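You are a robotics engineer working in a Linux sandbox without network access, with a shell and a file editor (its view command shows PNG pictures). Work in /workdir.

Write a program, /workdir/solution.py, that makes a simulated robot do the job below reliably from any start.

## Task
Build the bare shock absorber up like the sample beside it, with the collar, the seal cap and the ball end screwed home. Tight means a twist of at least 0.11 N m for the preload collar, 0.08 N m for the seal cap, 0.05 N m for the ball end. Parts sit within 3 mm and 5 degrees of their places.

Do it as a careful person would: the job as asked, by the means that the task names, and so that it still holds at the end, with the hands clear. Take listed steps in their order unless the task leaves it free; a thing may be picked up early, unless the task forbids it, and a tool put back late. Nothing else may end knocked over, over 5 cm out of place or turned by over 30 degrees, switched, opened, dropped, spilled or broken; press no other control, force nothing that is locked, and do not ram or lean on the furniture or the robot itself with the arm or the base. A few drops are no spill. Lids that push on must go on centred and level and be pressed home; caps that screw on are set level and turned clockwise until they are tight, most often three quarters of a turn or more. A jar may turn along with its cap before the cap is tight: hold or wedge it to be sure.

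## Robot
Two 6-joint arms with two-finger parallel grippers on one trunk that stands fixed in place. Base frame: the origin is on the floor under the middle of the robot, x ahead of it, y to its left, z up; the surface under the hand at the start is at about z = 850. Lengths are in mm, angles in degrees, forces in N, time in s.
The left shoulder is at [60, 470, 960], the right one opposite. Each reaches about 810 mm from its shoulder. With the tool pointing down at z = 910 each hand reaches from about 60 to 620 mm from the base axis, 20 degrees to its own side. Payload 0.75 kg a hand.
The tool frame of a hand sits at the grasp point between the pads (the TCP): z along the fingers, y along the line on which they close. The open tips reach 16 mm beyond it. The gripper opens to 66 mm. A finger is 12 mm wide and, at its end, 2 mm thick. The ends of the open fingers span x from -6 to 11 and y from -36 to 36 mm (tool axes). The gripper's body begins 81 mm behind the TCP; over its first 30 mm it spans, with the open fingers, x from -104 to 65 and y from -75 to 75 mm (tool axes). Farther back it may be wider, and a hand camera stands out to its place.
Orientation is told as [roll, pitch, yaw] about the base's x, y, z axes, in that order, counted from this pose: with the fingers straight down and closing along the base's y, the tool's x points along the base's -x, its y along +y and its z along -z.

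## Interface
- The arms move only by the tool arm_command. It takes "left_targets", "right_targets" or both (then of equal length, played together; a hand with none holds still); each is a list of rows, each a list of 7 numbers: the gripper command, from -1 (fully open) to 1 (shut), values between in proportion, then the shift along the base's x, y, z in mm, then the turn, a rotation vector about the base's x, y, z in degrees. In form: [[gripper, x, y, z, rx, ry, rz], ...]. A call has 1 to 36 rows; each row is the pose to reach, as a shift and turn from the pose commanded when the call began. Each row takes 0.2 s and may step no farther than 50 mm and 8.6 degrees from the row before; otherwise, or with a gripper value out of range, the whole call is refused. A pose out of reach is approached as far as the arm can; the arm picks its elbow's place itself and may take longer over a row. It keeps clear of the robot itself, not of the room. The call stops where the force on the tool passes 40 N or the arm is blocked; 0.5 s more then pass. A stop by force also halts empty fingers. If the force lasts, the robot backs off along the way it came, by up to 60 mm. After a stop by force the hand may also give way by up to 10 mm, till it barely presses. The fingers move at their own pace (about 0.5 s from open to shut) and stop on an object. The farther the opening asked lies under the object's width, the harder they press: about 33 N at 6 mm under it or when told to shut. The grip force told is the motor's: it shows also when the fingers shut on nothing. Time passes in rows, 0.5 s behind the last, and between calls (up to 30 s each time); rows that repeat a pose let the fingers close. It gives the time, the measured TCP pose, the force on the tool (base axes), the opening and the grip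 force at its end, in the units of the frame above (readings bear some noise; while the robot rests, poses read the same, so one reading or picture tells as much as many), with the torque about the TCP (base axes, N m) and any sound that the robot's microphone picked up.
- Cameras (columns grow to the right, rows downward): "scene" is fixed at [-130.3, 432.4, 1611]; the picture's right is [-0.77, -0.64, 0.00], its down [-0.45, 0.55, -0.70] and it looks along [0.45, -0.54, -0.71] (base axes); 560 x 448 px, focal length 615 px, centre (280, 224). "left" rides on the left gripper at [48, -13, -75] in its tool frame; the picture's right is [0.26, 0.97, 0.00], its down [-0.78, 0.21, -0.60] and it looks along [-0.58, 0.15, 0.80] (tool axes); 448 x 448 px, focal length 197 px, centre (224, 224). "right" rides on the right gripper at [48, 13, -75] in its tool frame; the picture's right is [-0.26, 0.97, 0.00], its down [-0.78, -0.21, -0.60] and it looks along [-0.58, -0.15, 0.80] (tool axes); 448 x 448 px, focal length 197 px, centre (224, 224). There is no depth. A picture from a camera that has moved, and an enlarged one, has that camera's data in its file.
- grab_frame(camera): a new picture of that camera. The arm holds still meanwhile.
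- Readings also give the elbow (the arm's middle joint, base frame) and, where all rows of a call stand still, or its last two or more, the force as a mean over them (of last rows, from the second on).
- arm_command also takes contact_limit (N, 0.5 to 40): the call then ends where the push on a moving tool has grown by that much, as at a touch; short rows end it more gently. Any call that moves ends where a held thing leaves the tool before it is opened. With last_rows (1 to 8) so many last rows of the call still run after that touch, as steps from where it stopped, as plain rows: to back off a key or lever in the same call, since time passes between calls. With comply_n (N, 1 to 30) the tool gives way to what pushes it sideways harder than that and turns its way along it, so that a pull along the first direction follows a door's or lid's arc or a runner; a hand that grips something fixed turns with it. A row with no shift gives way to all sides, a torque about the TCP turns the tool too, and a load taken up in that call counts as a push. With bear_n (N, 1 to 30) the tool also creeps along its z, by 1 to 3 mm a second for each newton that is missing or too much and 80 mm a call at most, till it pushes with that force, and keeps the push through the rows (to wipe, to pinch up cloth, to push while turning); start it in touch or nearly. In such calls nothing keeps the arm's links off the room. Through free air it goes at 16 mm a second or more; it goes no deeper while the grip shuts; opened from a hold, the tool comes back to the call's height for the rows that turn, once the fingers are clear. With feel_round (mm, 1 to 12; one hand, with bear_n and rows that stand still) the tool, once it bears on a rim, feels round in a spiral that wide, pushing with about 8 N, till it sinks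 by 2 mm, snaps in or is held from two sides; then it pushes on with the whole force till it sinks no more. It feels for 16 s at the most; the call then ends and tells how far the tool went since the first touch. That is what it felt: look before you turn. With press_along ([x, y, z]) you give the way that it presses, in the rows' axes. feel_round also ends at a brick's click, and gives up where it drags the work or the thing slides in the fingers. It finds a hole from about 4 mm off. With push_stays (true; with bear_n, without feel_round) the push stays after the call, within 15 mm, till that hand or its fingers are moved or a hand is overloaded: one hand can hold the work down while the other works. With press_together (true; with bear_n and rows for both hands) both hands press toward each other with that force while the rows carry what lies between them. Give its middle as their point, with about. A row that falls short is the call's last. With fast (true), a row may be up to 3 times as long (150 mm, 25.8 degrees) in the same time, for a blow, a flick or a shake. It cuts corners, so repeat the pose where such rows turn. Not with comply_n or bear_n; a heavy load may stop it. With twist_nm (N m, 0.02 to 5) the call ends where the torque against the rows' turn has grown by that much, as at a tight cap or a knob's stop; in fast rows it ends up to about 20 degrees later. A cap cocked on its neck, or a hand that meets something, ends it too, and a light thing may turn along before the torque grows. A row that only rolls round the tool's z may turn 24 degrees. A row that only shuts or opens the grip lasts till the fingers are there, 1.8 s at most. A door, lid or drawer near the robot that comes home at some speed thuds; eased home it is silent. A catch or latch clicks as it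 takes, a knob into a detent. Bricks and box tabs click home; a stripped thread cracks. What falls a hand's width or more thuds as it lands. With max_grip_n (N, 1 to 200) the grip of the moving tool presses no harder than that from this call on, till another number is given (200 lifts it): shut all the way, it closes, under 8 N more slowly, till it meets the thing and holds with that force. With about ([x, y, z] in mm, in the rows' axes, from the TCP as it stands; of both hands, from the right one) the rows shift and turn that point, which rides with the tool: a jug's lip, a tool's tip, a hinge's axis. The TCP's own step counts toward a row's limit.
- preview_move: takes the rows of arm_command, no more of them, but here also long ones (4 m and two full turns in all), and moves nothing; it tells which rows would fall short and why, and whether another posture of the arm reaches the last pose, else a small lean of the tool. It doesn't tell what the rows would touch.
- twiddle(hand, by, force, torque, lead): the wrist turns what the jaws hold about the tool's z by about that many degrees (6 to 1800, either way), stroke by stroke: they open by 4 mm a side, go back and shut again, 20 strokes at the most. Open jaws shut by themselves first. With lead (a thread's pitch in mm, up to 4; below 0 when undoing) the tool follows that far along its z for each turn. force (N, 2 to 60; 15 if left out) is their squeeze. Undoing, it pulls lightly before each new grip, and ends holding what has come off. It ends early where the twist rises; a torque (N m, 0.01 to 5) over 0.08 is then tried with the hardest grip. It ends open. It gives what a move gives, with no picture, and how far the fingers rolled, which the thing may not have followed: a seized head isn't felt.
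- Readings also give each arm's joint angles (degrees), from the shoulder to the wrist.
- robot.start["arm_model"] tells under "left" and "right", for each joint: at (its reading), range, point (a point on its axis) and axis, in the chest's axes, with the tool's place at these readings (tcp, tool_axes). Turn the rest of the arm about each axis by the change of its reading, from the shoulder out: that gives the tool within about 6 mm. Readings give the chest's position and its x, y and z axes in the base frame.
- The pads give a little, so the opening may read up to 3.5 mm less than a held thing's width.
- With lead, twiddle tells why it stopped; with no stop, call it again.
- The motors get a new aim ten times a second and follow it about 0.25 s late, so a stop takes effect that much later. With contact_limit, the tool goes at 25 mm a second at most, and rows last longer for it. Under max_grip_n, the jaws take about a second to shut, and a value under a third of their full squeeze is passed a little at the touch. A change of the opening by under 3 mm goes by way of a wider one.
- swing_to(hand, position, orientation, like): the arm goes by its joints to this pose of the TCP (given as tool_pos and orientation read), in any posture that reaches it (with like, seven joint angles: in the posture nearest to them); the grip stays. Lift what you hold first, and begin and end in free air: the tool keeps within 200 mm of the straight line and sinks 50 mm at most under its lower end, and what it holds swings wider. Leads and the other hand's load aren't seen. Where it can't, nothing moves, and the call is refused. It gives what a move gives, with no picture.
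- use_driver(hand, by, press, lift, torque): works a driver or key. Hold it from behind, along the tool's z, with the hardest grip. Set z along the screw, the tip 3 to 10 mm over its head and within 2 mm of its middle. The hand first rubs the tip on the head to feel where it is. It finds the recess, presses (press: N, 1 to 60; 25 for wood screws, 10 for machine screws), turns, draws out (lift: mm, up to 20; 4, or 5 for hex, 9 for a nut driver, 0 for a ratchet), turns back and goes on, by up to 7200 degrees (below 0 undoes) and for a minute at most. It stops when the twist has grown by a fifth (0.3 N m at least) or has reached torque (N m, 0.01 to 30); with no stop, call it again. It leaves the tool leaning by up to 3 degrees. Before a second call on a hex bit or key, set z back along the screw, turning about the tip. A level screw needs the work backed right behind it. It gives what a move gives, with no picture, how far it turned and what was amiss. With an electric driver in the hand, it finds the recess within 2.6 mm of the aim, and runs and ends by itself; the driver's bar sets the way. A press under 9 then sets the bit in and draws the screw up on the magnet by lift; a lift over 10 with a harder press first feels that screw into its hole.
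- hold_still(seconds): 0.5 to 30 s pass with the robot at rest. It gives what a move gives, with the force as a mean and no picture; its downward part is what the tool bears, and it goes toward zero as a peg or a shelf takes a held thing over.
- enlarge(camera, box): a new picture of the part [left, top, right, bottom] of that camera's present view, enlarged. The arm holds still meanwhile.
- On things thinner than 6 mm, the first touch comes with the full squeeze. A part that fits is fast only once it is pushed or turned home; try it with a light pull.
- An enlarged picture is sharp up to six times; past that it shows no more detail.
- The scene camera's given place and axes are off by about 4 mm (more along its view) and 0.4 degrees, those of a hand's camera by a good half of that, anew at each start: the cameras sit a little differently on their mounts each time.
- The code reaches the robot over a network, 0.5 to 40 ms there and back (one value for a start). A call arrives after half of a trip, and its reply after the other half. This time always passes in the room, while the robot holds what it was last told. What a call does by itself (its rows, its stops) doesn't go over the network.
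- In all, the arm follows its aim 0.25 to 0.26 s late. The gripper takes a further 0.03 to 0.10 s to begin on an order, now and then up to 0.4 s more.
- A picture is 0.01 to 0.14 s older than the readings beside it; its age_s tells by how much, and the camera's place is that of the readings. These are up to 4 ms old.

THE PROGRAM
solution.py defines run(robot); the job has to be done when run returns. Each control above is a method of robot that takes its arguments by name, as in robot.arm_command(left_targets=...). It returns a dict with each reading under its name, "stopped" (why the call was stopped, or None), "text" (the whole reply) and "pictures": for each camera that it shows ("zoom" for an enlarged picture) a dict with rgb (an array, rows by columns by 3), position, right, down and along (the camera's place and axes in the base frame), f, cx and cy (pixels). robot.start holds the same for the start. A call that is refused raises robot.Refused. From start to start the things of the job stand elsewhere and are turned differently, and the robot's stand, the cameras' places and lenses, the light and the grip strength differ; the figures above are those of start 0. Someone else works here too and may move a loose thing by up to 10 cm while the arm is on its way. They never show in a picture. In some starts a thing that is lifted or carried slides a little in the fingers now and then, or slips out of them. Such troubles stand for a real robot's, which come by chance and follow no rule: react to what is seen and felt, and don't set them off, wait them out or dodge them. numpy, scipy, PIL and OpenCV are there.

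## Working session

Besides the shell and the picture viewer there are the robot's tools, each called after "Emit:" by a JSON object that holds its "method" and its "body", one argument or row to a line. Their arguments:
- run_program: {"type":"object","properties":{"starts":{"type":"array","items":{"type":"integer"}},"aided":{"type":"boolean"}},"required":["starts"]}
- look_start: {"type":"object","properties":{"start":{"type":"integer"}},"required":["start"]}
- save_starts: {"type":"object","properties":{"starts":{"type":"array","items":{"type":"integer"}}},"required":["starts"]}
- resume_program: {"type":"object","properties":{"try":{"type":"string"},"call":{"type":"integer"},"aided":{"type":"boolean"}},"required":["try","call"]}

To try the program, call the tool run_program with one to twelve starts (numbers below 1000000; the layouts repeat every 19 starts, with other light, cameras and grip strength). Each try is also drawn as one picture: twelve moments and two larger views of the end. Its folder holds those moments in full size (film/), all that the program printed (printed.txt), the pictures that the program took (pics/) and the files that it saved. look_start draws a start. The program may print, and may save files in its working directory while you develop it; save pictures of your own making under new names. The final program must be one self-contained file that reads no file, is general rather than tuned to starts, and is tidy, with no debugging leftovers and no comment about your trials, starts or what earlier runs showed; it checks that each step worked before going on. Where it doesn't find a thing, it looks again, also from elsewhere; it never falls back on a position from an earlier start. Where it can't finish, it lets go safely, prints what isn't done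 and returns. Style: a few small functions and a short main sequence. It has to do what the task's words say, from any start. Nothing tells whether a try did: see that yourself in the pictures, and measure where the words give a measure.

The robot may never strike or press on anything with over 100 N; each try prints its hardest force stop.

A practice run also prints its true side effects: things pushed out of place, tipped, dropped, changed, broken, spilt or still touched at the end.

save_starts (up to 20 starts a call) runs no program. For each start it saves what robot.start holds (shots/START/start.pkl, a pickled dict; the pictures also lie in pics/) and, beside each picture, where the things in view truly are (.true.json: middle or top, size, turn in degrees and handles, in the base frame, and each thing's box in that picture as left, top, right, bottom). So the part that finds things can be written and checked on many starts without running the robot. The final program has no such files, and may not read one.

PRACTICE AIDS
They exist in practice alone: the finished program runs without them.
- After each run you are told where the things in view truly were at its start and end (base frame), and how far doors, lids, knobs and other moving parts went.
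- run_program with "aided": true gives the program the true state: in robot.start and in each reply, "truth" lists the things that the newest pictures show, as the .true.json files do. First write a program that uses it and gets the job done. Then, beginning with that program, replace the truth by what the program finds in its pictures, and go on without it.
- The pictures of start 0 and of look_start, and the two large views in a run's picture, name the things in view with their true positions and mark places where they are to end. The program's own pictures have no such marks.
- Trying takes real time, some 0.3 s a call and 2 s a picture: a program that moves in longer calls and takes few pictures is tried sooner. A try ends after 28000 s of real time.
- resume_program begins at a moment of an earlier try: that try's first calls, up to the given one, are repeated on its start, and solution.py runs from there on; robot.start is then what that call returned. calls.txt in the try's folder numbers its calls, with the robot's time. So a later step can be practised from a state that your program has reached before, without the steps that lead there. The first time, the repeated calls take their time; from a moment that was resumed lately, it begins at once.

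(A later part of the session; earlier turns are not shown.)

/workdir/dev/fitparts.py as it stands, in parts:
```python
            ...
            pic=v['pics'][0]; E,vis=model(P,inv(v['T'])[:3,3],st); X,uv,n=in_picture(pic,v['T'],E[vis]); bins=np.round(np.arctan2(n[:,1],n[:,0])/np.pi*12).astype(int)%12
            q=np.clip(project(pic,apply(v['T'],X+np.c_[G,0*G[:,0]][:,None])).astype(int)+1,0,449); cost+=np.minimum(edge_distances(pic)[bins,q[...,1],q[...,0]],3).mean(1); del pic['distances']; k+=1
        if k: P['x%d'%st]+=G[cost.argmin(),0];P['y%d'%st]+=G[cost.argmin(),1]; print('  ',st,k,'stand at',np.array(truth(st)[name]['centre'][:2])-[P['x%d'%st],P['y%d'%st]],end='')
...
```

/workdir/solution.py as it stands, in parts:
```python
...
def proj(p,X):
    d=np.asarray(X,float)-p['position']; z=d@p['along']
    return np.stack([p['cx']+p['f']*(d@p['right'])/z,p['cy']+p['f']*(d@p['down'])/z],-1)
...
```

View /workdir/dev/v.png

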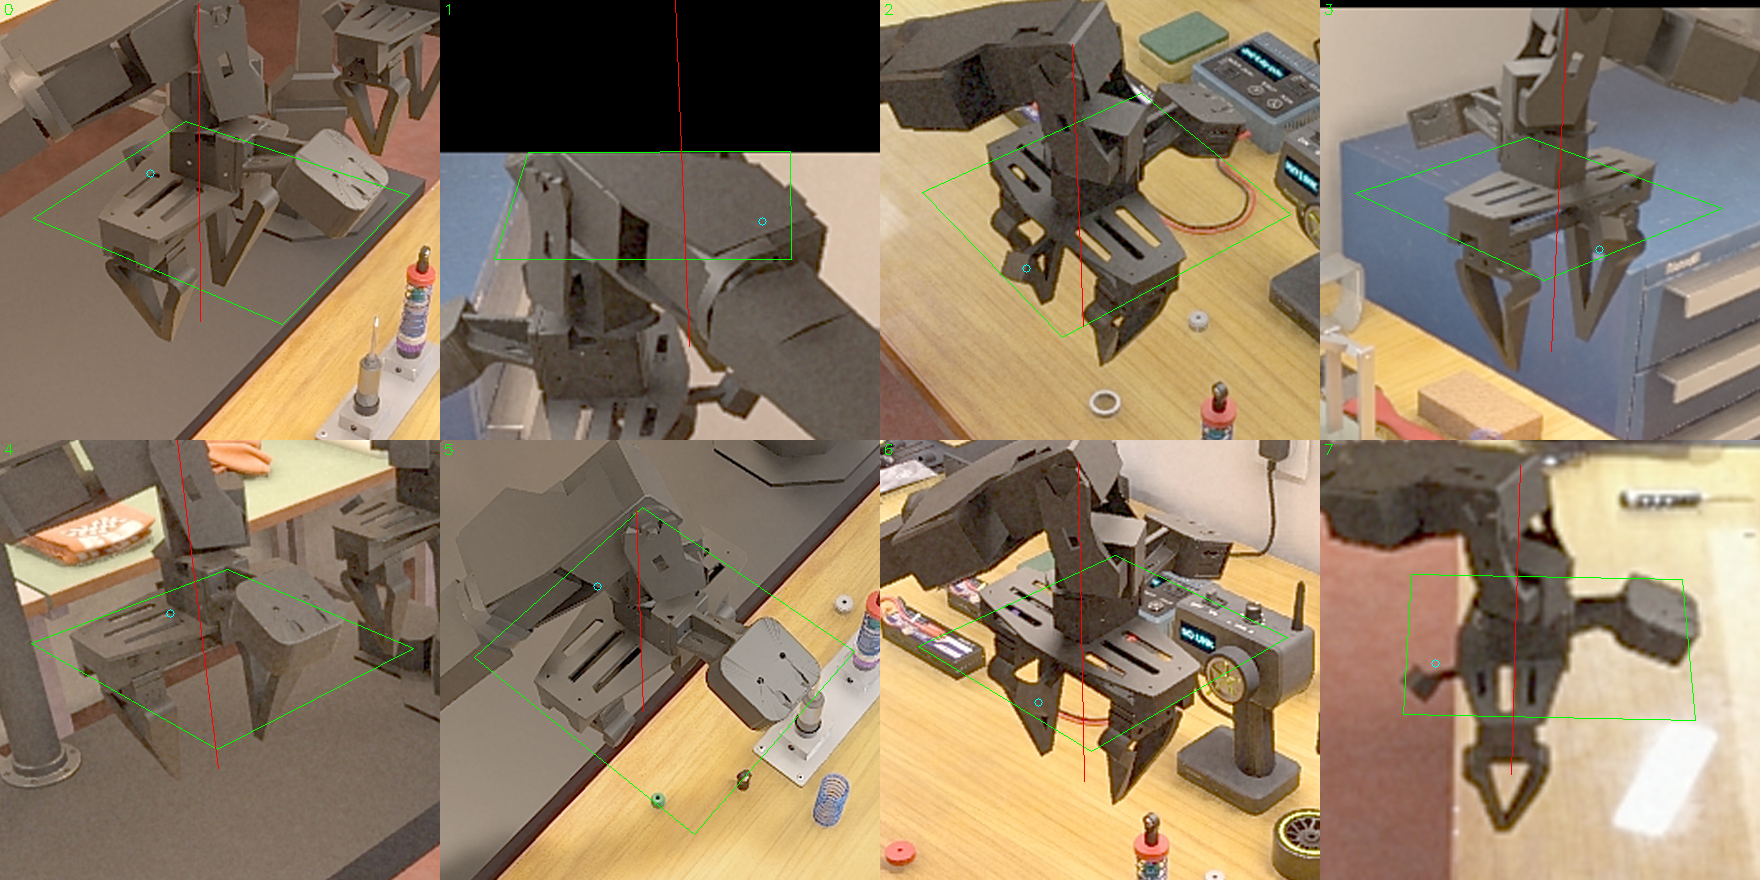

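```bash
cd /workdir; mkdir -p src; cat > src/a_geometry.py <<'E'
"""Builds the bare shock absorber up like the sample beside it.

Lengths are in mm, angles in degrees; poses are 4 x 4 matrices. Things are
found by fitting edge models to the hand cameras' pictures, and every sighting
of the stand also calibrates the arm that took the picture.
"""
from dataclasses import dataclass

import cv2
import numpy as np
from scipy.optimize import least_squares
from scipy.spatial.transform import Rotation

inv, norm = np.linalg.inv, np.linalg.norm
UP = np.array([0.0, 0.0, 1.0])
DOWNWARD = np.diag([-1.0, 1.0, -1.0])


class Trouble(Exception):
    """A step did not work."""


# ---------------------------------------------------------------- poses

def turn(vector):
    return Rotation.from_rotvec(vector, degrees=True).as_matrix()


def turn_vector(R):
    return Rotation.from_matrix(R).as_rotvec(degrees=True)


def pose(p=(0, 0, 0), R=np.eye(3)):
    T = np.eye(4)
    T[:3, :3], T[:3, 3] = R, p
    return T


def twist(x):
    return pose(x[:3], turn(x[3:]))


def untwist(T):
    return np.r_[T[:3, 3], turn_vector(T[:3, :3])]


def step_between(A, B):
    """Shift and turn from pose A to pose B, in the base's axes."""
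    return np.r_[B[:3, 3] - A[:3, 3], turn_vector(B[:3, :3] @ A[:3, :3].T)]


def apply(T, X):
    return np.asarray(X, float) @ T[:3, :3].T + T[:3, 3]


def unit(v):
    return v / (norm(v, axis=-1, keepdims=True) + 1e-12)


def about(point, R):
    return pose(point - R @ point, R)


def raised(T, height):
    return pose(height * UP) @ T


def uprighting(axis):
    """The least turn that makes this axis point up."""
    return Rotation.align_vectors([UP], [axis])[0].as_matrix()


def tilt_of(T):
    return np.degrees(np.arccos(np.clip(T[2, 2], -1, 1)))


E
cat > src/b_shapes.py <<'E'
# ---------------------------------------------------------------- shapes
# A shape is a function from the eye's place to the edges seen from there,
# as rows of [point, tangent].

def line(a, b, n):
    a, b = np.array(a, float), np.array(b, float)
    return np.hstack([a + (b - a) * np.linspace(0.06, 0.94, n)[:, None], np.tile(unit(b - a), (n, 1))])


def circle(r, z, n, x=0.0, y=0.0):
    c, s = np.cos(np.arange(n) * 2 * np.pi / n), np.sin(np.arange(n) * 2 * np.pi / n)
    return np.c_[x + r * c, y + r * s, np.full(n, z), -s, c, np.zeros(n)]


def flanks(low, high, n, eye, y=0.0):
    """The two outlines of an upright cone between the rims (radius, height)."""
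    (r0, z0), (r1, z1), way = low, high, eye[:2] - [0, y]
    half = np.arccos(np.clip((r0 + (r1 - r0) * (eye[2] - z0) / (z1 - z0)) / norm(way), -1, 1))
    sides = [np.array([np.cos(a), np.sin(a)]) for a in np.arctan2(way[1], way[0]) + np.array([half, -half])]
    return np.vstack([line([*(r0 * u + [0, y]), z0], [*(r1 * u + [0, y]), z1], n) for u in sides])


def in_column(X, profile, y=0.0):
    r, z = np.transpose(profile)
    return np.hypot(X[..., 0], X[..., 1] - y) + 0.12 < np.interp(X[..., 2], z, r, 0, 0)


def unhidden(edges, eye, solid):
    steps = np.r_[0.6:24:0.6, 24:170:2.0][:, None]
    return edges[~solid(edges[:, None, :3] + unit(eye - edges[:, :3])[:, None] * steps).any(1)]


SAMPLE_Y, TIP_Z = 95.5, 134.4
BARE = [(12.45, 0), (12.45, 33), (10.23, 34), (10.23, 78.55), (9.06, 80.13), (5.6, 80.2), (5.6, 87.14),
        (2, 87.2), (2, 133), (1.2, TIP_Z)]
SAMPLE = [(12.45, 0), (12.45, 34), (14.1, 34.1), (14.1, 50.6), (12.3, 50.7), (12.3, 117), (14.05, 117.03),
          (14.05, 124.2), (6, 124.3), (6, 152)]


def stand_shape(eye, mounted=()):
    """The stand, from the foot of the bare shock; the sample stands along y."""
    edges = [line([-27, y, 4.8], [27, y, 4.8], 20) for y in (-44.77, 140.28)]
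    for s in (-1, 1):
        edges.append(line([s * 29.72, -41, 4.8], [s * 29.72, 136, 4.8], 60))
        for y in (-38.23, 133.74):
            edges += [circle(3.4, 4.8, 12, s * 23.13, y), circle(1.19, 5.9, 6, s * 23.13, y)]
        for y in (0, SAMPLE_Y):
            edges += [line([s * 17.59, y - 19, 21.75], [s * 17.59, y + 19, 21.75], 12),
                      line([-15, y + s * 21.62, 21.75], [15, y + s * 21.62, 21.75], 10)]
    edges += [flanks((12.45, 22), (12.45, 33), 4, eye, y) for y in (0, SAMPLE_Y)]
    edges += [circle(12.45, 32.93, 30), flanks((10.23, 48), (10.23, 78.5), 12, eye), circle(10.23, 78.55, 30),
              circle(9.06, 80.13, 30), circle(5.6, 87.14, 20), flanks((2.02, 88), (2.02, 124), 14, eye),
              circle(1.22, TIP_Z, 10), flanks((6, 124), (6, 134), 4, eye, SAMPLE_Y)]
    edges += [circle(14.06, z, 32, y=SAMPLE_Y) for z in (43.52, 117.03, 124.2)]

    def solid(X):
        blocks = (X[..., 2] < 21.75) & (abs(X[..., 0]) < 17.4) & (abs(abs(X[..., 1] - SAMPLE_Y / 2) - SAMPLE_Y / 2) < 21.4)
        parts = [in_column(X - part.seat * UP, part.profile) for part in mounted]
        return np.any([blocks, in_column(X, BARE), in_column(X, SAMPLE, SAMPLE_Y), *parts], axis=0)
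    return unhidden(np.vstack(edges), eye, solid)


TIPS = 18.1


def finger_edges(width):
    edges = []
    for s in (-1, 1):
        y = s * width / 2
        edges += [line([8.15, y, TIPS], [-1.59, y, TIPS], 12), line([-1.59, y, TIPS], [-13.53, y + s * 3.33, -14], 20),
                  line([8.15, y + s * 2.06, TIPS], [12.65, y + s * 11.6, -4], 20)]
    return np.vstack(edges)


def in_fingers(X, width):
    x, out, back = X[..., 0], abs(X[..., 1]) - width / 2, TIPS + 0.5 - X[..., 2]
    return ((back > 0) & (out > -0.4) & (out < 2.6 + 0.5 * back)
            & (x > -2.2 - 0.33 * back) & (x < np.minimum(8.8 + 0.3 * back, 26)))


@dataclass(frozen=True)
class Part:
    """A part with its origin in the middle of its underside."""
    name: str
    profile: tuple      # outline as (radius, height), from the bottom up
    rims: tuple         # edges that show, as (radius, height)
    seat: float         # height of its underside on the finished shock
    tips: float         # height of the fingertips on it when it is held
    tight: float = 0.0  # twist that it is screwed to, in N m

    @property
    def radius(self):
        return max(r for r, _ in self.profile)

    @property
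    def height(self):
        return self.profile[-1][1]

    def shape(self, eye):
        edges = [circle(r, z, int(14 + 3 * r)) for r, z in self.rims]
        edges += [flanks(a, b, int(2 + (b[1] - a[1]) / 2), eye)
                  for a, b in zip(self.profile, self.profile[1:]) if b[1] - a[1] > 3]
        return unhidden(np.vstack(edges), eye, lambda X: in_column(X, self.profile))


COLLAR = Part("preload collar", ((14.3, 0), (14.3, 9.2)), ((14.3, 0), (14.3, 9.2), (10.3, 9.2)), 34.2, 2.5, 0.11)
SPACER = Part("spacer ring", ((14.05, 0), (14.05, 7.2), (13.6, 7.6)), ((14.05, 0.3), (13.7, 7.6), (10.6, 7.6)), 43.4, 2.5)
CAP = Part("seal cap", ((9.7, 0), (9.7, 9.5), (8.8, 11.4)), ((9.7, 0), (8.8, 11.4), (2.6, 11.4)), 80.1, 2.5, 0.08)
BUMP = Part("bump stop", ((6.85, 0), (7, 5.7), (5, 10.8)), ((6.85, 0), (5, 10.8), (2.4, 10.8)), 91.5, 2.0)
SPRING = Part("shock spring", ((12.4, 0), (12.4, 65)), ((12.4, 0), (12.4, 65)), 51.0, 42.0)
CUP = Part("spring cup", ((10, 0), (10, 4.5), (14.05, 4.6), (14.05, 11.7)), ((14.05, 4.6), (14.05, 11.7), (2.6, 11.7)), 112.5, 3.5)
BALL = Part("ball end", ((6, 0), (6, 12), (7.4, 21), (4, 28)), ((6, 0),), 124.2, 5.0, 0.05)
PARTS = (COLLAR, SPACER, CAP, BUMP, SPRING, CUP, BALL)


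E
cat > src/c_vision.py <<'E'
# ---------------------------------------------------------------- fitting shapes to pictures
# T is the pose of the shape in the camera's frame.

def camera_pose(pic):
    return pose(pic["position"], turn(turn_vector(np.c_[pic["right"], pic["down"], pic["along"]])))


def project(pic, X):
    return X[..., :2] / np.maximum(X[..., 2:], 1.0) * pic["f"] + [pic["cx"], pic["cy"]]


def smooth(pic):
    if "smooth" not in pic:
        pic["smooth"] = cv2.GaussianBlur(pic["rgb"].astype(np.float32), (0, 0), 0.8)
    return pic["smooth"]


def in_picture(pic, T, edges):
    """The edge points that show in the picture, their pixels, and the edges' normals there."""
    X = apply(T, edges[:, :3])
    uv = project(pic, X)
    along = unit(project(pic, apply(T, edges[:, :3] + 0.1 * edges[:, 3:])) - uv)
    shown = ((uv > 3) & (uv < np.array(pic["rgb"].shape[1::-1]) - 3)).all(1)
    if "hides" in pic:
        shown &= ~pic["hides"](X)
    return edges[shown, :3], uv[shown], along[shown][:, ::-1] * [-1, 1]


def edge_distances(pic):
    """For twelve directions, every pixel's distance to the nearest edge of that direction."""
    if "distances" not in pic:
        gx, gy = cv2.Sobel(smooth(pic), -1, 1, 0), cv2.Sobel(smooth(pic), -1, 0, 1)
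        edge = cv2.Canny(gx.astype(np.int16), gy.astype(np.int16), 35, 70, L2gradient=True) > 0
        angle = 0.5 * np.arctan2(2 * (gx * gy).sum(2), (gx * gx - gy * gy).sum(2))
        masks = [~edge | (abs(np.sin(angle - k * np.pi / 12)) > 0.3) for k in range(12)]
        maps = [cv2.distanceTransform(np.uint8(mask), cv2.DIST_L2, 3) for mask in masks]
        pic["distances"] = np.pad(maps, ((0, 0), (1, 1), (1, 1)), constant_values=99)
    return pic["distances"]


def search_pose(pic, shape, T, across, depth, tilt):
    """Coarse search round T by evolving a crowd of guesses; the arguments are the doubts in T."""
    X, _, normals = (a[::max(1, len(a) // 160)] for a in in_picture(pic, T, shape(inv(T)[:3, 3])))
    if len(X) < 10:
        return T
    bins = np.round(np.arctan2(normals[:, 1], normals[:, 0]) / np.pi * 12).astype(int) % 12
    maps, rng, middle = edge_distances(pic), np.random.default_rng(0), apply(T, X.mean(0))
    spokes = (apply(T, X) - middle).astype(np.float32)
    doubt = np.array([across, across, depth, tilt, tilt, tilt], float)
    guesses = rng.normal(size=(10000, 6)) * doubt
    for heat in 0.82 ** np.arange(14):
        R = turn(guesses[:, 3:]).astype(np.float32)
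        centres = (middle + guesses[:, :3] * [1, 1, 0] + guesses[:, 2:3] * unit(middle)).astype(np.float32)
        uv = project(pic, spokes @ R.transpose(0, 2, 1) + centres[:, None]).astype(int) + 1
        uv = np.clip(uv, 0, np.array(maps.shape[:0:-1]) - 1)
        near = max(2.0, 0.3 * across * heat * pic["f"] / middle[2])
        cost = np.minimum(maps[bins, uv[..., 1], uv[..., 0]] / near, 1).mean(1) + 0.003 * ((guesses / doubt) ** 2).sum(1)
        best = np.argsort(cost)[:60]
        a, b, c = guesses[rng.choice(best, (3, 1200))]
        noise = rng.normal(size=a.shape) * doubt * heat * [0.1, 0.1, 0.2, 0.2, 0.2, 0.2]
        guesses = np.vstack([guesses[best], a + 0.4 * (b - c) + noise])
    return pose(centres[best[0]], turn(guesses[0, 3:])) @ pose(-middle) @ T


def nearest_edges(pic, uv, normals, reach):
    """Offset along each normal to the best edge nearby, and that edge's strength."""
    s = np.arange(-reach - 1, reach + 1.01, 0.5)
    P, aside = uv[:, None] + s[:, None] * normals[:, None] - 0.5, normals[:, None, ::-1] * [-1, 1]
    profile = np.mean([cv2.remap(smooth(pic), (P + k * aside).astype(np.float32), None, cv2.INTER_CUBIC,
                                 borderMode=cv2.BORDER_REPLICATE) for k in (-1.5, 0, 1.5)], axis=0)
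    slope = norm(profile[:, 2:] - profile[:, :-2], axis=2)
    a, b, c, s = slope[:, :-2], slope[:, 1:-1], slope[:, 2:], s[2:-2]
    score = np.sqrt(b) * (b >= a) * (b >= c) * np.exp(-(s / reach) ** 2)
    k = np.arange(len(uv)), score.argmax(1)
    return s[k[1]] + 0.25 * (a - c)[k] / np.minimum((a - 2 * b + c)[k], -1e-6), b[k] * (score[k] > 0)


def edge_equations(pic, T, edges, reach):
    """Linear equations in a twist of T that bring the edges onto the picture's, in units of the tolerance."""
    X, uv, normals = in_picture(pic, T, edges)
    if len(X) < 3:
        return np.zeros((0, 7)), 0
    C = apply(T, X)
    reach = max(1.8, reach * pic["f"] / np.median(C[:, 2]))
    offsets, strength = nearest_edges(pic, uv, normals, reach)
    slopes = (np.c_[normals, -(normals * C[:, :2]).sum(1) / C[:, 2]] * pic["f"] / C[:, 2:]) @ T[:3, :3]
    return np.c_[slopes, np.radians(np.cross(X, slopes)), offsets][strength > 3] / (0.3 * reach), len(X)


def fit_edges(pics, shape, T, expected=None, doubt=(20, 20, 20, 5, 5, 5), reaches=(2, 1.5, 1, 0.7, 0.5, 0.4, 0.3)):
    """Refines T. Gives it with the share of the edges that were found, and its information matrix."""
    expected, prior = T if expected is None else expected, np.diag(1 / np.square(doubt))
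    for reach in reaches:
        edges = shape(inv(T)[:3, 3])
        equations, counts = zip(*[edge_equations(pic, T, edges, reach) for pic in pics])
        A, r = np.vstack(equations)[:, :6], np.vstack(equations)[:, 6]
        x, pull = np.zeros(6), prior @ untwist(inv(T) @ expected)
        for _ in range(6):
            weighted = A.T * 0.5 / (1 + (r - A @ x) ** 2) ** 2
            x = np.linalg.solve(weighted @ A + prior, weighted @ r + pull)
        T = T @ twist(x)
    return T, (abs(r - A @ x) < 1.1).sum() / max(sum(counts), 25), weighted @ A


E
cat > src/d_arm.py <<'E'
# ---------------------------------------------------------------- an arm

JOINTS = [0, 1, 3, 4, 5, 6]
FRICTION = np.array([0.2, 0.5, 0.5, 0.1, 0.14, 0.3])   # how far each joint trails its command
CALIBRATION_DOUBT = np.array([1.5, 0.6, 0.8, 3, 1.5, 2, 15, 15, 3, 0.5, 0.5, 0.5, 0.25, 0.25, 0.25])
MODEL_NOISE = np.diag(np.square([0.6, 0.6, 0.6, 0.1, 0.1, 0.1]))
FULL_WIDTH = 66.0


class Arm:
    """One arm with its hand and camera. Poses are true poses: readings corrected by the calibration."""

    def __init__(self, robot, side):
        self.robot, self.side, self.reading = robot, side, robot.start
        model = robot.start["arm_model"][side]
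        chest = pose(robot.start["chest position"], np.transpose(robot.start["chest axes"]))
        self.zero, self.limits = np.array(model["at"])[JOINTS], np.array(model["range"])[JOINTS]
        self.points = apply(chest, model["point"])[JOINTS]
        self.axes = unit(np.array(model["axis"]) @ chest[:3, :3].T)[JOINTS]
        self.first = chest @ pose(model["tcp"], turn(turn_vector(np.transpose(model["tool_axes"]))))
        self.shoulder = self.points[1]
        self.mount = inv(self.first) @ camera_pose(robot.start["pictures"][side])
        self.calibration = np.zeros(15)   # joint offsets, shift of the base, twist of the camera
        self.fix = np.eye(4)              # what the last sighting showed beyond the calibration
        self.sightings = []
        self.lag = np.zeros(6)
        self.opening = FULL_WIDTH
        self.held, self.grip = None, np.eye(4)   # a held part, and its pose in the tool's frame

    # kinematics

    def forward(self, q):
        """The tool's pose at joint angles q, and its change with them."""
        T, axes, points = np.eye(4), [], []
        for axis, point, R in zip(self.axes, self.points, turn(self.axes * (q - self.zero)[:, None])):
            axes.append(T[:3, :3] @ axis)
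            points.append(apply(T, point))
            T = T @ about(point, R)
        T = T @ self.first
        return T, np.c_[np.radians(np.cross(axes, T[:3, 3] - points)), axes].T

    def inverse(self, T, q):
        """Joint angles near q for the uncorrected pose T, and by how much they miss it."""
        for _ in range(40):
            now, J = self.forward(q)
            miss = step_between(now, T)
            if norm(miss) < 0.01:
                break
            step = np.linalg.solve(J.T @ J + 1e-3 * np.eye(6), J.T @ miss)
            q = q + step * min(1, 25 / abs(step).max())
            q[2] = max(q[2], 14)
        return q, norm(miss)

    def angles_for(self, T, near=None):
        """The joint readings at which the tool truly has the pose T, or None if it is out of reach."""
        offsets, T = self.calibration[:6], pose(-self.calibration[6:9]) @ inv(self.fix) @ T
        if near is None:
            way, first = T[:2, 3] - self.shoulder[:2], self.first[:2, 3] - self.shoulder[:2]
            swing = np.degrees(np.arctan2(way[1], way[0]) - np.arctan2(first[1], first[0])) * self.axes[0, 2]
            near = np.array([self.zero[0] + swing, 15, 80, 0, 85, 0])
            near[5] = np.clip(untwist(inv(self.forward(near)[0]) @ T)[5] * np.sign(self.axes[5] @ self.first[:3, 2]), -170, 170)
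        q, miss = self.inverse(T, near + offsets)
        q = q - offsets
        inside = (q > self.limits[:, 0] + 3).all() and (q < self.limits[:, 1] - 3).all()
        return q if miss < 0.3 and inside else None

    def read(self, name):
        return np.array(self.reading[f"{self.side}_{name}"])

    def angles(self):
        """The joint angles, made finer by the reading of the tool's place."""
        q = self.read("joint angles")[JOINTS]
        T, J = self.forward(q)
        return q + J[:3].T @ np.linalg.solve(J[:3] @ J[:3].T + np.eye(3), self.read("tool_pos") - T[:3, 3])

    def calibrated(self, q, calibration):
        return pose(calibration[6:9]) @ self.forward(q + calibration[:6])[0]

    def tool(self):
        return self.fix @ self.calibrated(self.angles(), self.calibration)

    def lens(self):
        return twist(self.calibration[9:]) @ self.mount

    def camera(self):
        return self.tool() @ self.lens()

    # motion

    def play(self, path, rest=1, **options):
        """Goes through these joint angles, each joint's command leading by its friction."""
        before, lag, commands = self.angles(), self.lag, []
        start = before + lag
        for a, b in zip([before, *path], path):
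            lag = np.where(abs(b - a) > 0.02, np.sign(b - a) * FRICTION, lag)
            commands.append(b + lag)
        origin = self.forward(start)[0]
        rows = [[1 - 2 * self.opening / FULL_WIDTH, *step_between(origin, self.forward(q)[0])] for q in commands]
        self.reading = self.robot.arm_command(**{f"{self.side}_targets": rows + rows[-1:] * rest}, **options)
        self.lag = np.clip(commands[-1] - self.angles(), -FRICTION, FRICTION)
        return self.reading["stopped"]

    def move(self, goal, pace=30, **options):
        """Goes straight to the pose, pace mm a row. Gives the reason if it was stopped."""
        q0, T0, q1 = self.angles(), self.tool(), self.angles_for(goal)
        if q1 is None:
            raise Trouble(f"the {self.side} arm does not reach {goal[:3, 3].round()}")
        way = goal[:3, 3] - T0[:3, 3]
        turning = max(norm(step_between(T0, goal)[3:]), abs((q1 - q0)[5]) - abs((q1 - q0)[0]))
        n, path = int(max(norm(way) / pace, turning / 5)) + 1, []
        for t in np.arange(1, n + 1) / n:
            t = t - 0.25 * np.sin(2 * np.pi * t) / (2 * np.pi)
            near = q0 + t * (q1 - q0)
            R = (self.fix @ self.calibrated(near, self.calibration))[:3, :3]
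            q = self.angles_for(pose(T0[:3, 3] + t * way, R), near)
            path.append(near if q is None else q)
        for piece in np.array_split(path, (n + 23) // 24):
            stopped = self.play(list(piece), **options)
            if stopped:
                return stopped

    def nudge(self, shift, lever):
        """Shifts the point at lever (tool frame) sideways with the wrist alone, which is the finest."""
        q = self.angles()
        T, J = self.forward(q + self.calibration[:6])
        J = J[:3, 3:] + np.radians(np.cross(J[3:, 3:].T, T[:3, :3] @ lever)).T, J[5, 3:]
        q[3:] += np.linalg.solve(np.vstack([J[0][:2], J[1]]), [*shift[:2], 0])
        self.play([q])

    def settle(self, goal, within=0.3, height_within=0.8, lever=(0, 0, TIPS)):
        """Comes to rest with the point at lever where it is in the goal."""
        for k in range(12):
            miss = apply(goal, lever) - apply(self.tool(), lever)
            askew = norm(step_between(self.tool(), goal)[3:])
            if k < 6 and (abs(miss[2]) > height_within or norm(miss[:2]) > 2.5 or askew > 1.2):
                self.move(goal)
            elif norm(miss[:2]) > within:
                self.nudge(miss, np.array(lever))
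            else:
                break
        return miss

    def set_opening(self, opening, **options):
        self.opening = float(np.clip(opening, 0, FULL_WIDTH))
        rows = [[1 - 2 * self.opening / FULL_WIDTH, 0, 0, 0, 0, 0, 0]] * 2
        self.reading = self.robot.arm_command(**{f"{self.side}_targets": rows}, **options)
        return float(self.read("width"))

    # sight

    def look(self, points, margin=12, hidden_by_part=False):
        """A picture enlarged to show these points. It knows what the hand hides in it."""
        uv = project(self.robot.start["pictures"][self.side], apply(inv(self.camera()), points))
        low, high = np.clip(uv.min(0) - margin, 0, 448), np.clip(uv.max(0) + margin, 0, 448)
        size = int(np.clip((high - low).max(), 75, 448))
        left, top = (int(a) for a in np.clip((low + high - size) / 2, 0, 448 - size))
        if size > 420:
            pic = self.robot.grab_frame(camera=self.side)["pictures"][self.side]
        else:
            pic = self.robot.enlarge(camera=self.side, box=[left, top, left + size, top + size])["pictures"]["zoom"]
        lens, width, part, grip = self.lens(), self.read("width"), self.held if hidden_by_part else None, self.grip

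        def hides(X):
            rays = unit(X)[:, None] * np.minimum(np.arange(30, 190, 1.5), norm(X, axis=1)[:, None] - 1)[..., None]
            hidden = in_fingers(apply(lens, rays), width)
            if part:
                hidden |= in_column(apply(inv(grip) @ lens, rays), [(part.radius + 1.5, -1), (part.radius + 1.5, part.height + 1)])
            return hidden.any(1)
        return dict(pic, hides=hides)

    def find_fingers(self):
        """Finds from the fingertips how the camera really sits on the hand."""
        edges, given = finger_edges(self.read("width")), inv(self.mount)
        pic = self.look(apply(self.tool(), edges[:, :3]))
        del pic["hides"]
        T = search_pose(pic, lambda eye: edges, given, 2.5, 2.5, 0.05)
        T, share, _ = fit_edges([pic], lambda eye: edges, T, given, (3, 3, 3, 0.05, 0.05, 0.05))
        trace("fingers", self, pic, T, lambda eye: edges, share, untwist(inv(given) @ T))
        if share > 0.6:
            self.mount = inv(T)
        return share > 0.6

    def calibrate(self, anchor, seen, information):
        """Takes in that the pose anchor was seen at seen in the camera's frame."""
        noise = inv(information + 1e-3 * np.eye(6))
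        self.sightings.append((self.angles(), seen, np.linalg.cholesky(inv(noise + MODEL_NOISE)).T))

        def miss(x, q, seen):
            return untwist(inv(anchor) @ self.calibrated(q, x) @ twist(x[9:]) @ self.mount @ seen)

        def misses(x):
            return np.concatenate([weight @ miss(x, q, seen) for q, seen, weight in self.sightings] + [x / CALIBRATION_DOUBT])
        self.calibration = least_squares(misses, self.calibration, loss="soft_l1", f_scale=2, max_nfev=8).x
        rest = MODEL_NOISE @ inv(MODEL_NOISE + noise) @ miss(self.calibration, self.angles(), seen)
        self.fix = anchor @ inv(twist(rest)) @ inv(anchor)


E
cat > src/z_dev.py <<'E'
import pickle, time
np.set_printoptions(precision=2, suppress=True, linewidth=200)
TRACE=[]
def draw(pic, T, shape, col=(0,255,0), im=None):
    im = pic['rgb'].copy() if im is None else im
    for u, v in in_picture(pic, T, shape(inv(T)[:3, 3]))[1]: im[int(v):int(v)+2, int(u)] = col
    return im
def trace(tag, arm, pic, T, shape, share, *more):
    n=len(TRACE); TRACE.append(tag)
    print(f'[{n}] t={arm.reading["clock"]:.0f} {tag} {arm.side[0]} share {share:.2f}', *more)
    cv2.imwrite(f't{n:03d}.jpg', draw(pic,T,shape)[:,:,::-1],[cv2.IMWRITE_JPEG_QUALITY,88])
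    pickle.dump(dict(tag=tag,side=arm.side,T=T,lens=arm.lens(),tool=arm.tool(),width=float(arm.read('width')),grip=arm.grip,held=arm.held and arm.held.name,share=share,pic={k:v for k,v in pic.items() if k not in('hides','smooth','distances')}),open(f't{n:03d}.pkl','wb'))
def truth(r,name):
    return next((t for t in r.get('truth',[]) if t['name']==name),None)
def tell(arm,name=None,tag=''):
    r=arm.reading; t=truth(r,name) if name else None
    print(tag,'tool',arm.tool()[:3,3],'tilt %.1f'%(180-tilt_of(arm.tool())),'F',arm.read('force'),'M',arm.read('wrist_torque'),'w',arm.read('width'),arm.read('grip_force'),'stop',r['stopped'],(t['centre'],t['yaw'],t['tilt']) if t else '',
      [l for l in r['text'].split('\n') if not l.startswith(('left_','right_','clock','chest','left joints','right joints'))])
E
cat > src/exp1.py <<'E'
ROUGH={0:(325,31),2:(325,130),9:(370,79),15:(320,-272),17:(374,-20)}
def hand_pose(p,yaw,lean=(0,0,0)): return pose(p,turn(lean)@turn(yaw*UP)@DOWNWARD)
def sight_stand(arm,S,mounted=(),doubt=(4,4,1)):
    shape=lambda eye:stand_shape(eye,mounted)
    pic=arm.look(apply(S,[[-32,-47,0],[32,-47,0],[-32,142,0],[32,142,0],[0,0,140],[0,95,150]]),hidden_by_part=True)
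    E=inv(arm.camera())@S; T=search_pose(pic,shape,E,*doubt); T,share,H=fit_edges([pic],shape,T)
    trace('stand',arm,pic,T,shape,share,untwist(inv(E@pose(134*UP))@T@pose(134*UP)))
    if share>.5:
        A=np.eye(6); A[:3,3:]=np.radians(134*np.array([[0,-1,0],[1,0,0],[0,0,0]]))
        arm.calibrate(S@pose(134*UP),T@pose(134*UP),A.T@H@A)
def see_part(arm,part,P,doubt):
    pic=arm.look(apply(P,np.vstack([circle(part.radius+2*doubt,z,8) for z in (0,part.height)])[:,:3]),4)
    E=inv(arm.camera())@P; T=search_pose(pic,part.shape,E,doubt,2,.5); T,share,H=fit_edges([pic],part.shape,T,None,(5,5,2,.5,.5,.1))
    trace('table '+part.name,arm,pic,T,part.shape,share,untwist(inv(E)@T)); return arm.camera()@T
def see_held(arm,part):
    pic=arm.look(apply(arm.tool()@arm.grip,np.vstack([circle(part.radius+2,z,8) for z in (0,part.height)])[:,:3]),4)
    E=inv(arm.lens())@arm.grip; T=search_pose(pic,part.shape,E,1.5,1.5,2); T,share,H=fit_edges([pic],part.shape,T,E,(3,3,3,4,4,.1),(1,.7,.5,.4,.3,.2,.2))
    arm.grip=arm.lens()@T; trace('held '+part.name,arm,pic,T,part.shape,share,untwist(inv(E)@T),'grip',arm.grip[:3,3],arm.grip[:3,2]*57.3)
def prepare(robot,side,S):
    arm=Arm(robot,side); B=S[:3,3]
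    arm.move(hand_pose(B+[-20,50,260],0)); arm.find_fingers()
    sight_stand(arm,S,doubt=(18,10,3))
    for d,yaw in (([-10,0,190],-55),([-20,60,190],50),([0,20,170],0)):
        arm.move(hand_pose(B+d,yaw)); sight_stand(arm,S)
    print('cal',arm.calibration); return arm
def pick(arm,part,P,yaw=0):
    T=hand_pose(P[:3,3]+(part.tips+TIPS)*UP,yaw); high=1030-T[2,3]
    arm.move(raised(arm.tool(),1030-arm.tool()[2,3])); arm.move(raised(T,high)); arm.opening=2*part.radius+22
    arm.move(raised(T,part.height-part.tips+25)); P=see_part(arm,part,P,5)
    T=hand_pose(P[:3,3]+(part.tips+TIPS)*UP,yaw)
    arm.move(raised(T,5),10); print('miss',arm.settle(T)); tell(arm,part.name,'at part')
    arm.set_opening(0); tell(arm,part.name,'shut'); arm.held,arm.grip=part,inv(arm.tool())@pose(P[:3,3],turn(yaw*UP))
    arm.move(raised(T,30),10); see_held(arm,part); tell(arm,part.name,'lifted')
    arm.move(raised(T,high))
def over(arm,S,z,yaw):
    R=turn(yaw*UP)@DOWNWARD; R=uprighting(R@arm.grip[:3,2])@R
    return pose(S[:3,3]+z*UP-R@arm.grip[:3,3],R)
E
cat > src/run.py <<'E'
def run(robot):
    S=pose([*ROUGH[9],850]); arm=prepare(robot,'left',S); part=COLLAR
    pick(arm,part,pose([*truth(robot.start,part.name)['centre'][:2],850]),-70)
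    arm.move(over(arm,S,150,0)); sight_stand(arm,S); see_held(arm,part)
    arm.move(over(arm,S,110,0),10); arm.move(over(arm,S,86,0),5); print(arm.settle(over(arm,S,83,0))); sight_stand(arm,S); print(arm.settle(over(arm,S,82,0)))
    for z in (76,70,60,52,48,44,40):
        arm.move(over(arm,S,z,0),2); tell(arm,part.name,f'z{z} {(arm.tool()@arm.grip)[:3,3]-S[:3,3]}')
    see_held(arm,part); robot.enlarge(camera='scene',box=[265,255,355,345])
E
cat > mk.sh <<'E'
#!/bin/bash
cd /workdir; cat src/a_geometry.py src/b_shapes.py src/c_vision.py src/d_arm.py "$@" > solution.py; python3 -c "import solution"
E
chmod +x mk.sh; ./mk.sh src/z_dev.py src/exp1.py src/run.py; python3 - <<'E'
import pickle,solution as s,numpy as np
class R: start=pickle.load(open('/workdir/shots/9/start.pkl','rb'))
for side in ('left','right'):
    a=s.Arm(R,side); print(a.tool()[:3,3],a.angles(),a.mount[:3,3])
    for yaw in (-170,-90,0,90,170): print(yaw,a.angles_for(s.hand_pose([330,0,900],yaw)))
E
```

```text
[ 359.81  421.3  1121.3 ] [  9.3   -8.86  88.21  -0.1  101.75   9.2 ] [ 47.44 -12.22 -74.31]
-170 [  60.13   42.05   56.22   -0.04   81.72 -109.91]
-90 [ 60.13  42.07  56.18  -0.02  81.8  -29.91]
0 [60.12 42.06 56.19  0.04 81.77 60.07]
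90 [ 60.12  42.04  56.23   0.03  81.69 150.07]
170 [  60.13   42.04   56.23   -0.03   81.71 -129.91]
[ 300.4  -469.79 1156.29] [ -0.02 -19.04  90.98   0.08 109.01   0.2 ] [ 47.73  12.12 -74.8 ]
-170 [  60.12   42.02   56.27   -0.03   81.68 -129.91]
-90 [ 60.11  42.02  56.27   0.02  81.67 150.07]
0 [60.11 42.06 56.19  0.04 81.76 60.06]
90 [ 60.12  42.07  56.19  -0.02  81.78 -29.91]
170 [  60.13   42.03   56.25   -0.04   81.7  -109.91]
```

```bash
cd /workdir && ls && cat mk.sh && wc -l src/*.py
```

```text
dev
mk.sh
pics
runs
shots
solution.py
src
start0
#!/bin/bash
cd /workdir; cat src/a_geometry.py src/b_shapes.py src/c_vision.py src/d_arm.py "$@" > solution.py; python3 -c "import solution"
   76 src/a_geometry.py
  115 src/b_shapes.py
  104 src/c_vision.py
  197 src/d_arm.py
   37 src/exp1.py
    8 src/run.py
   18 src/z_dev.py
  555 total
```

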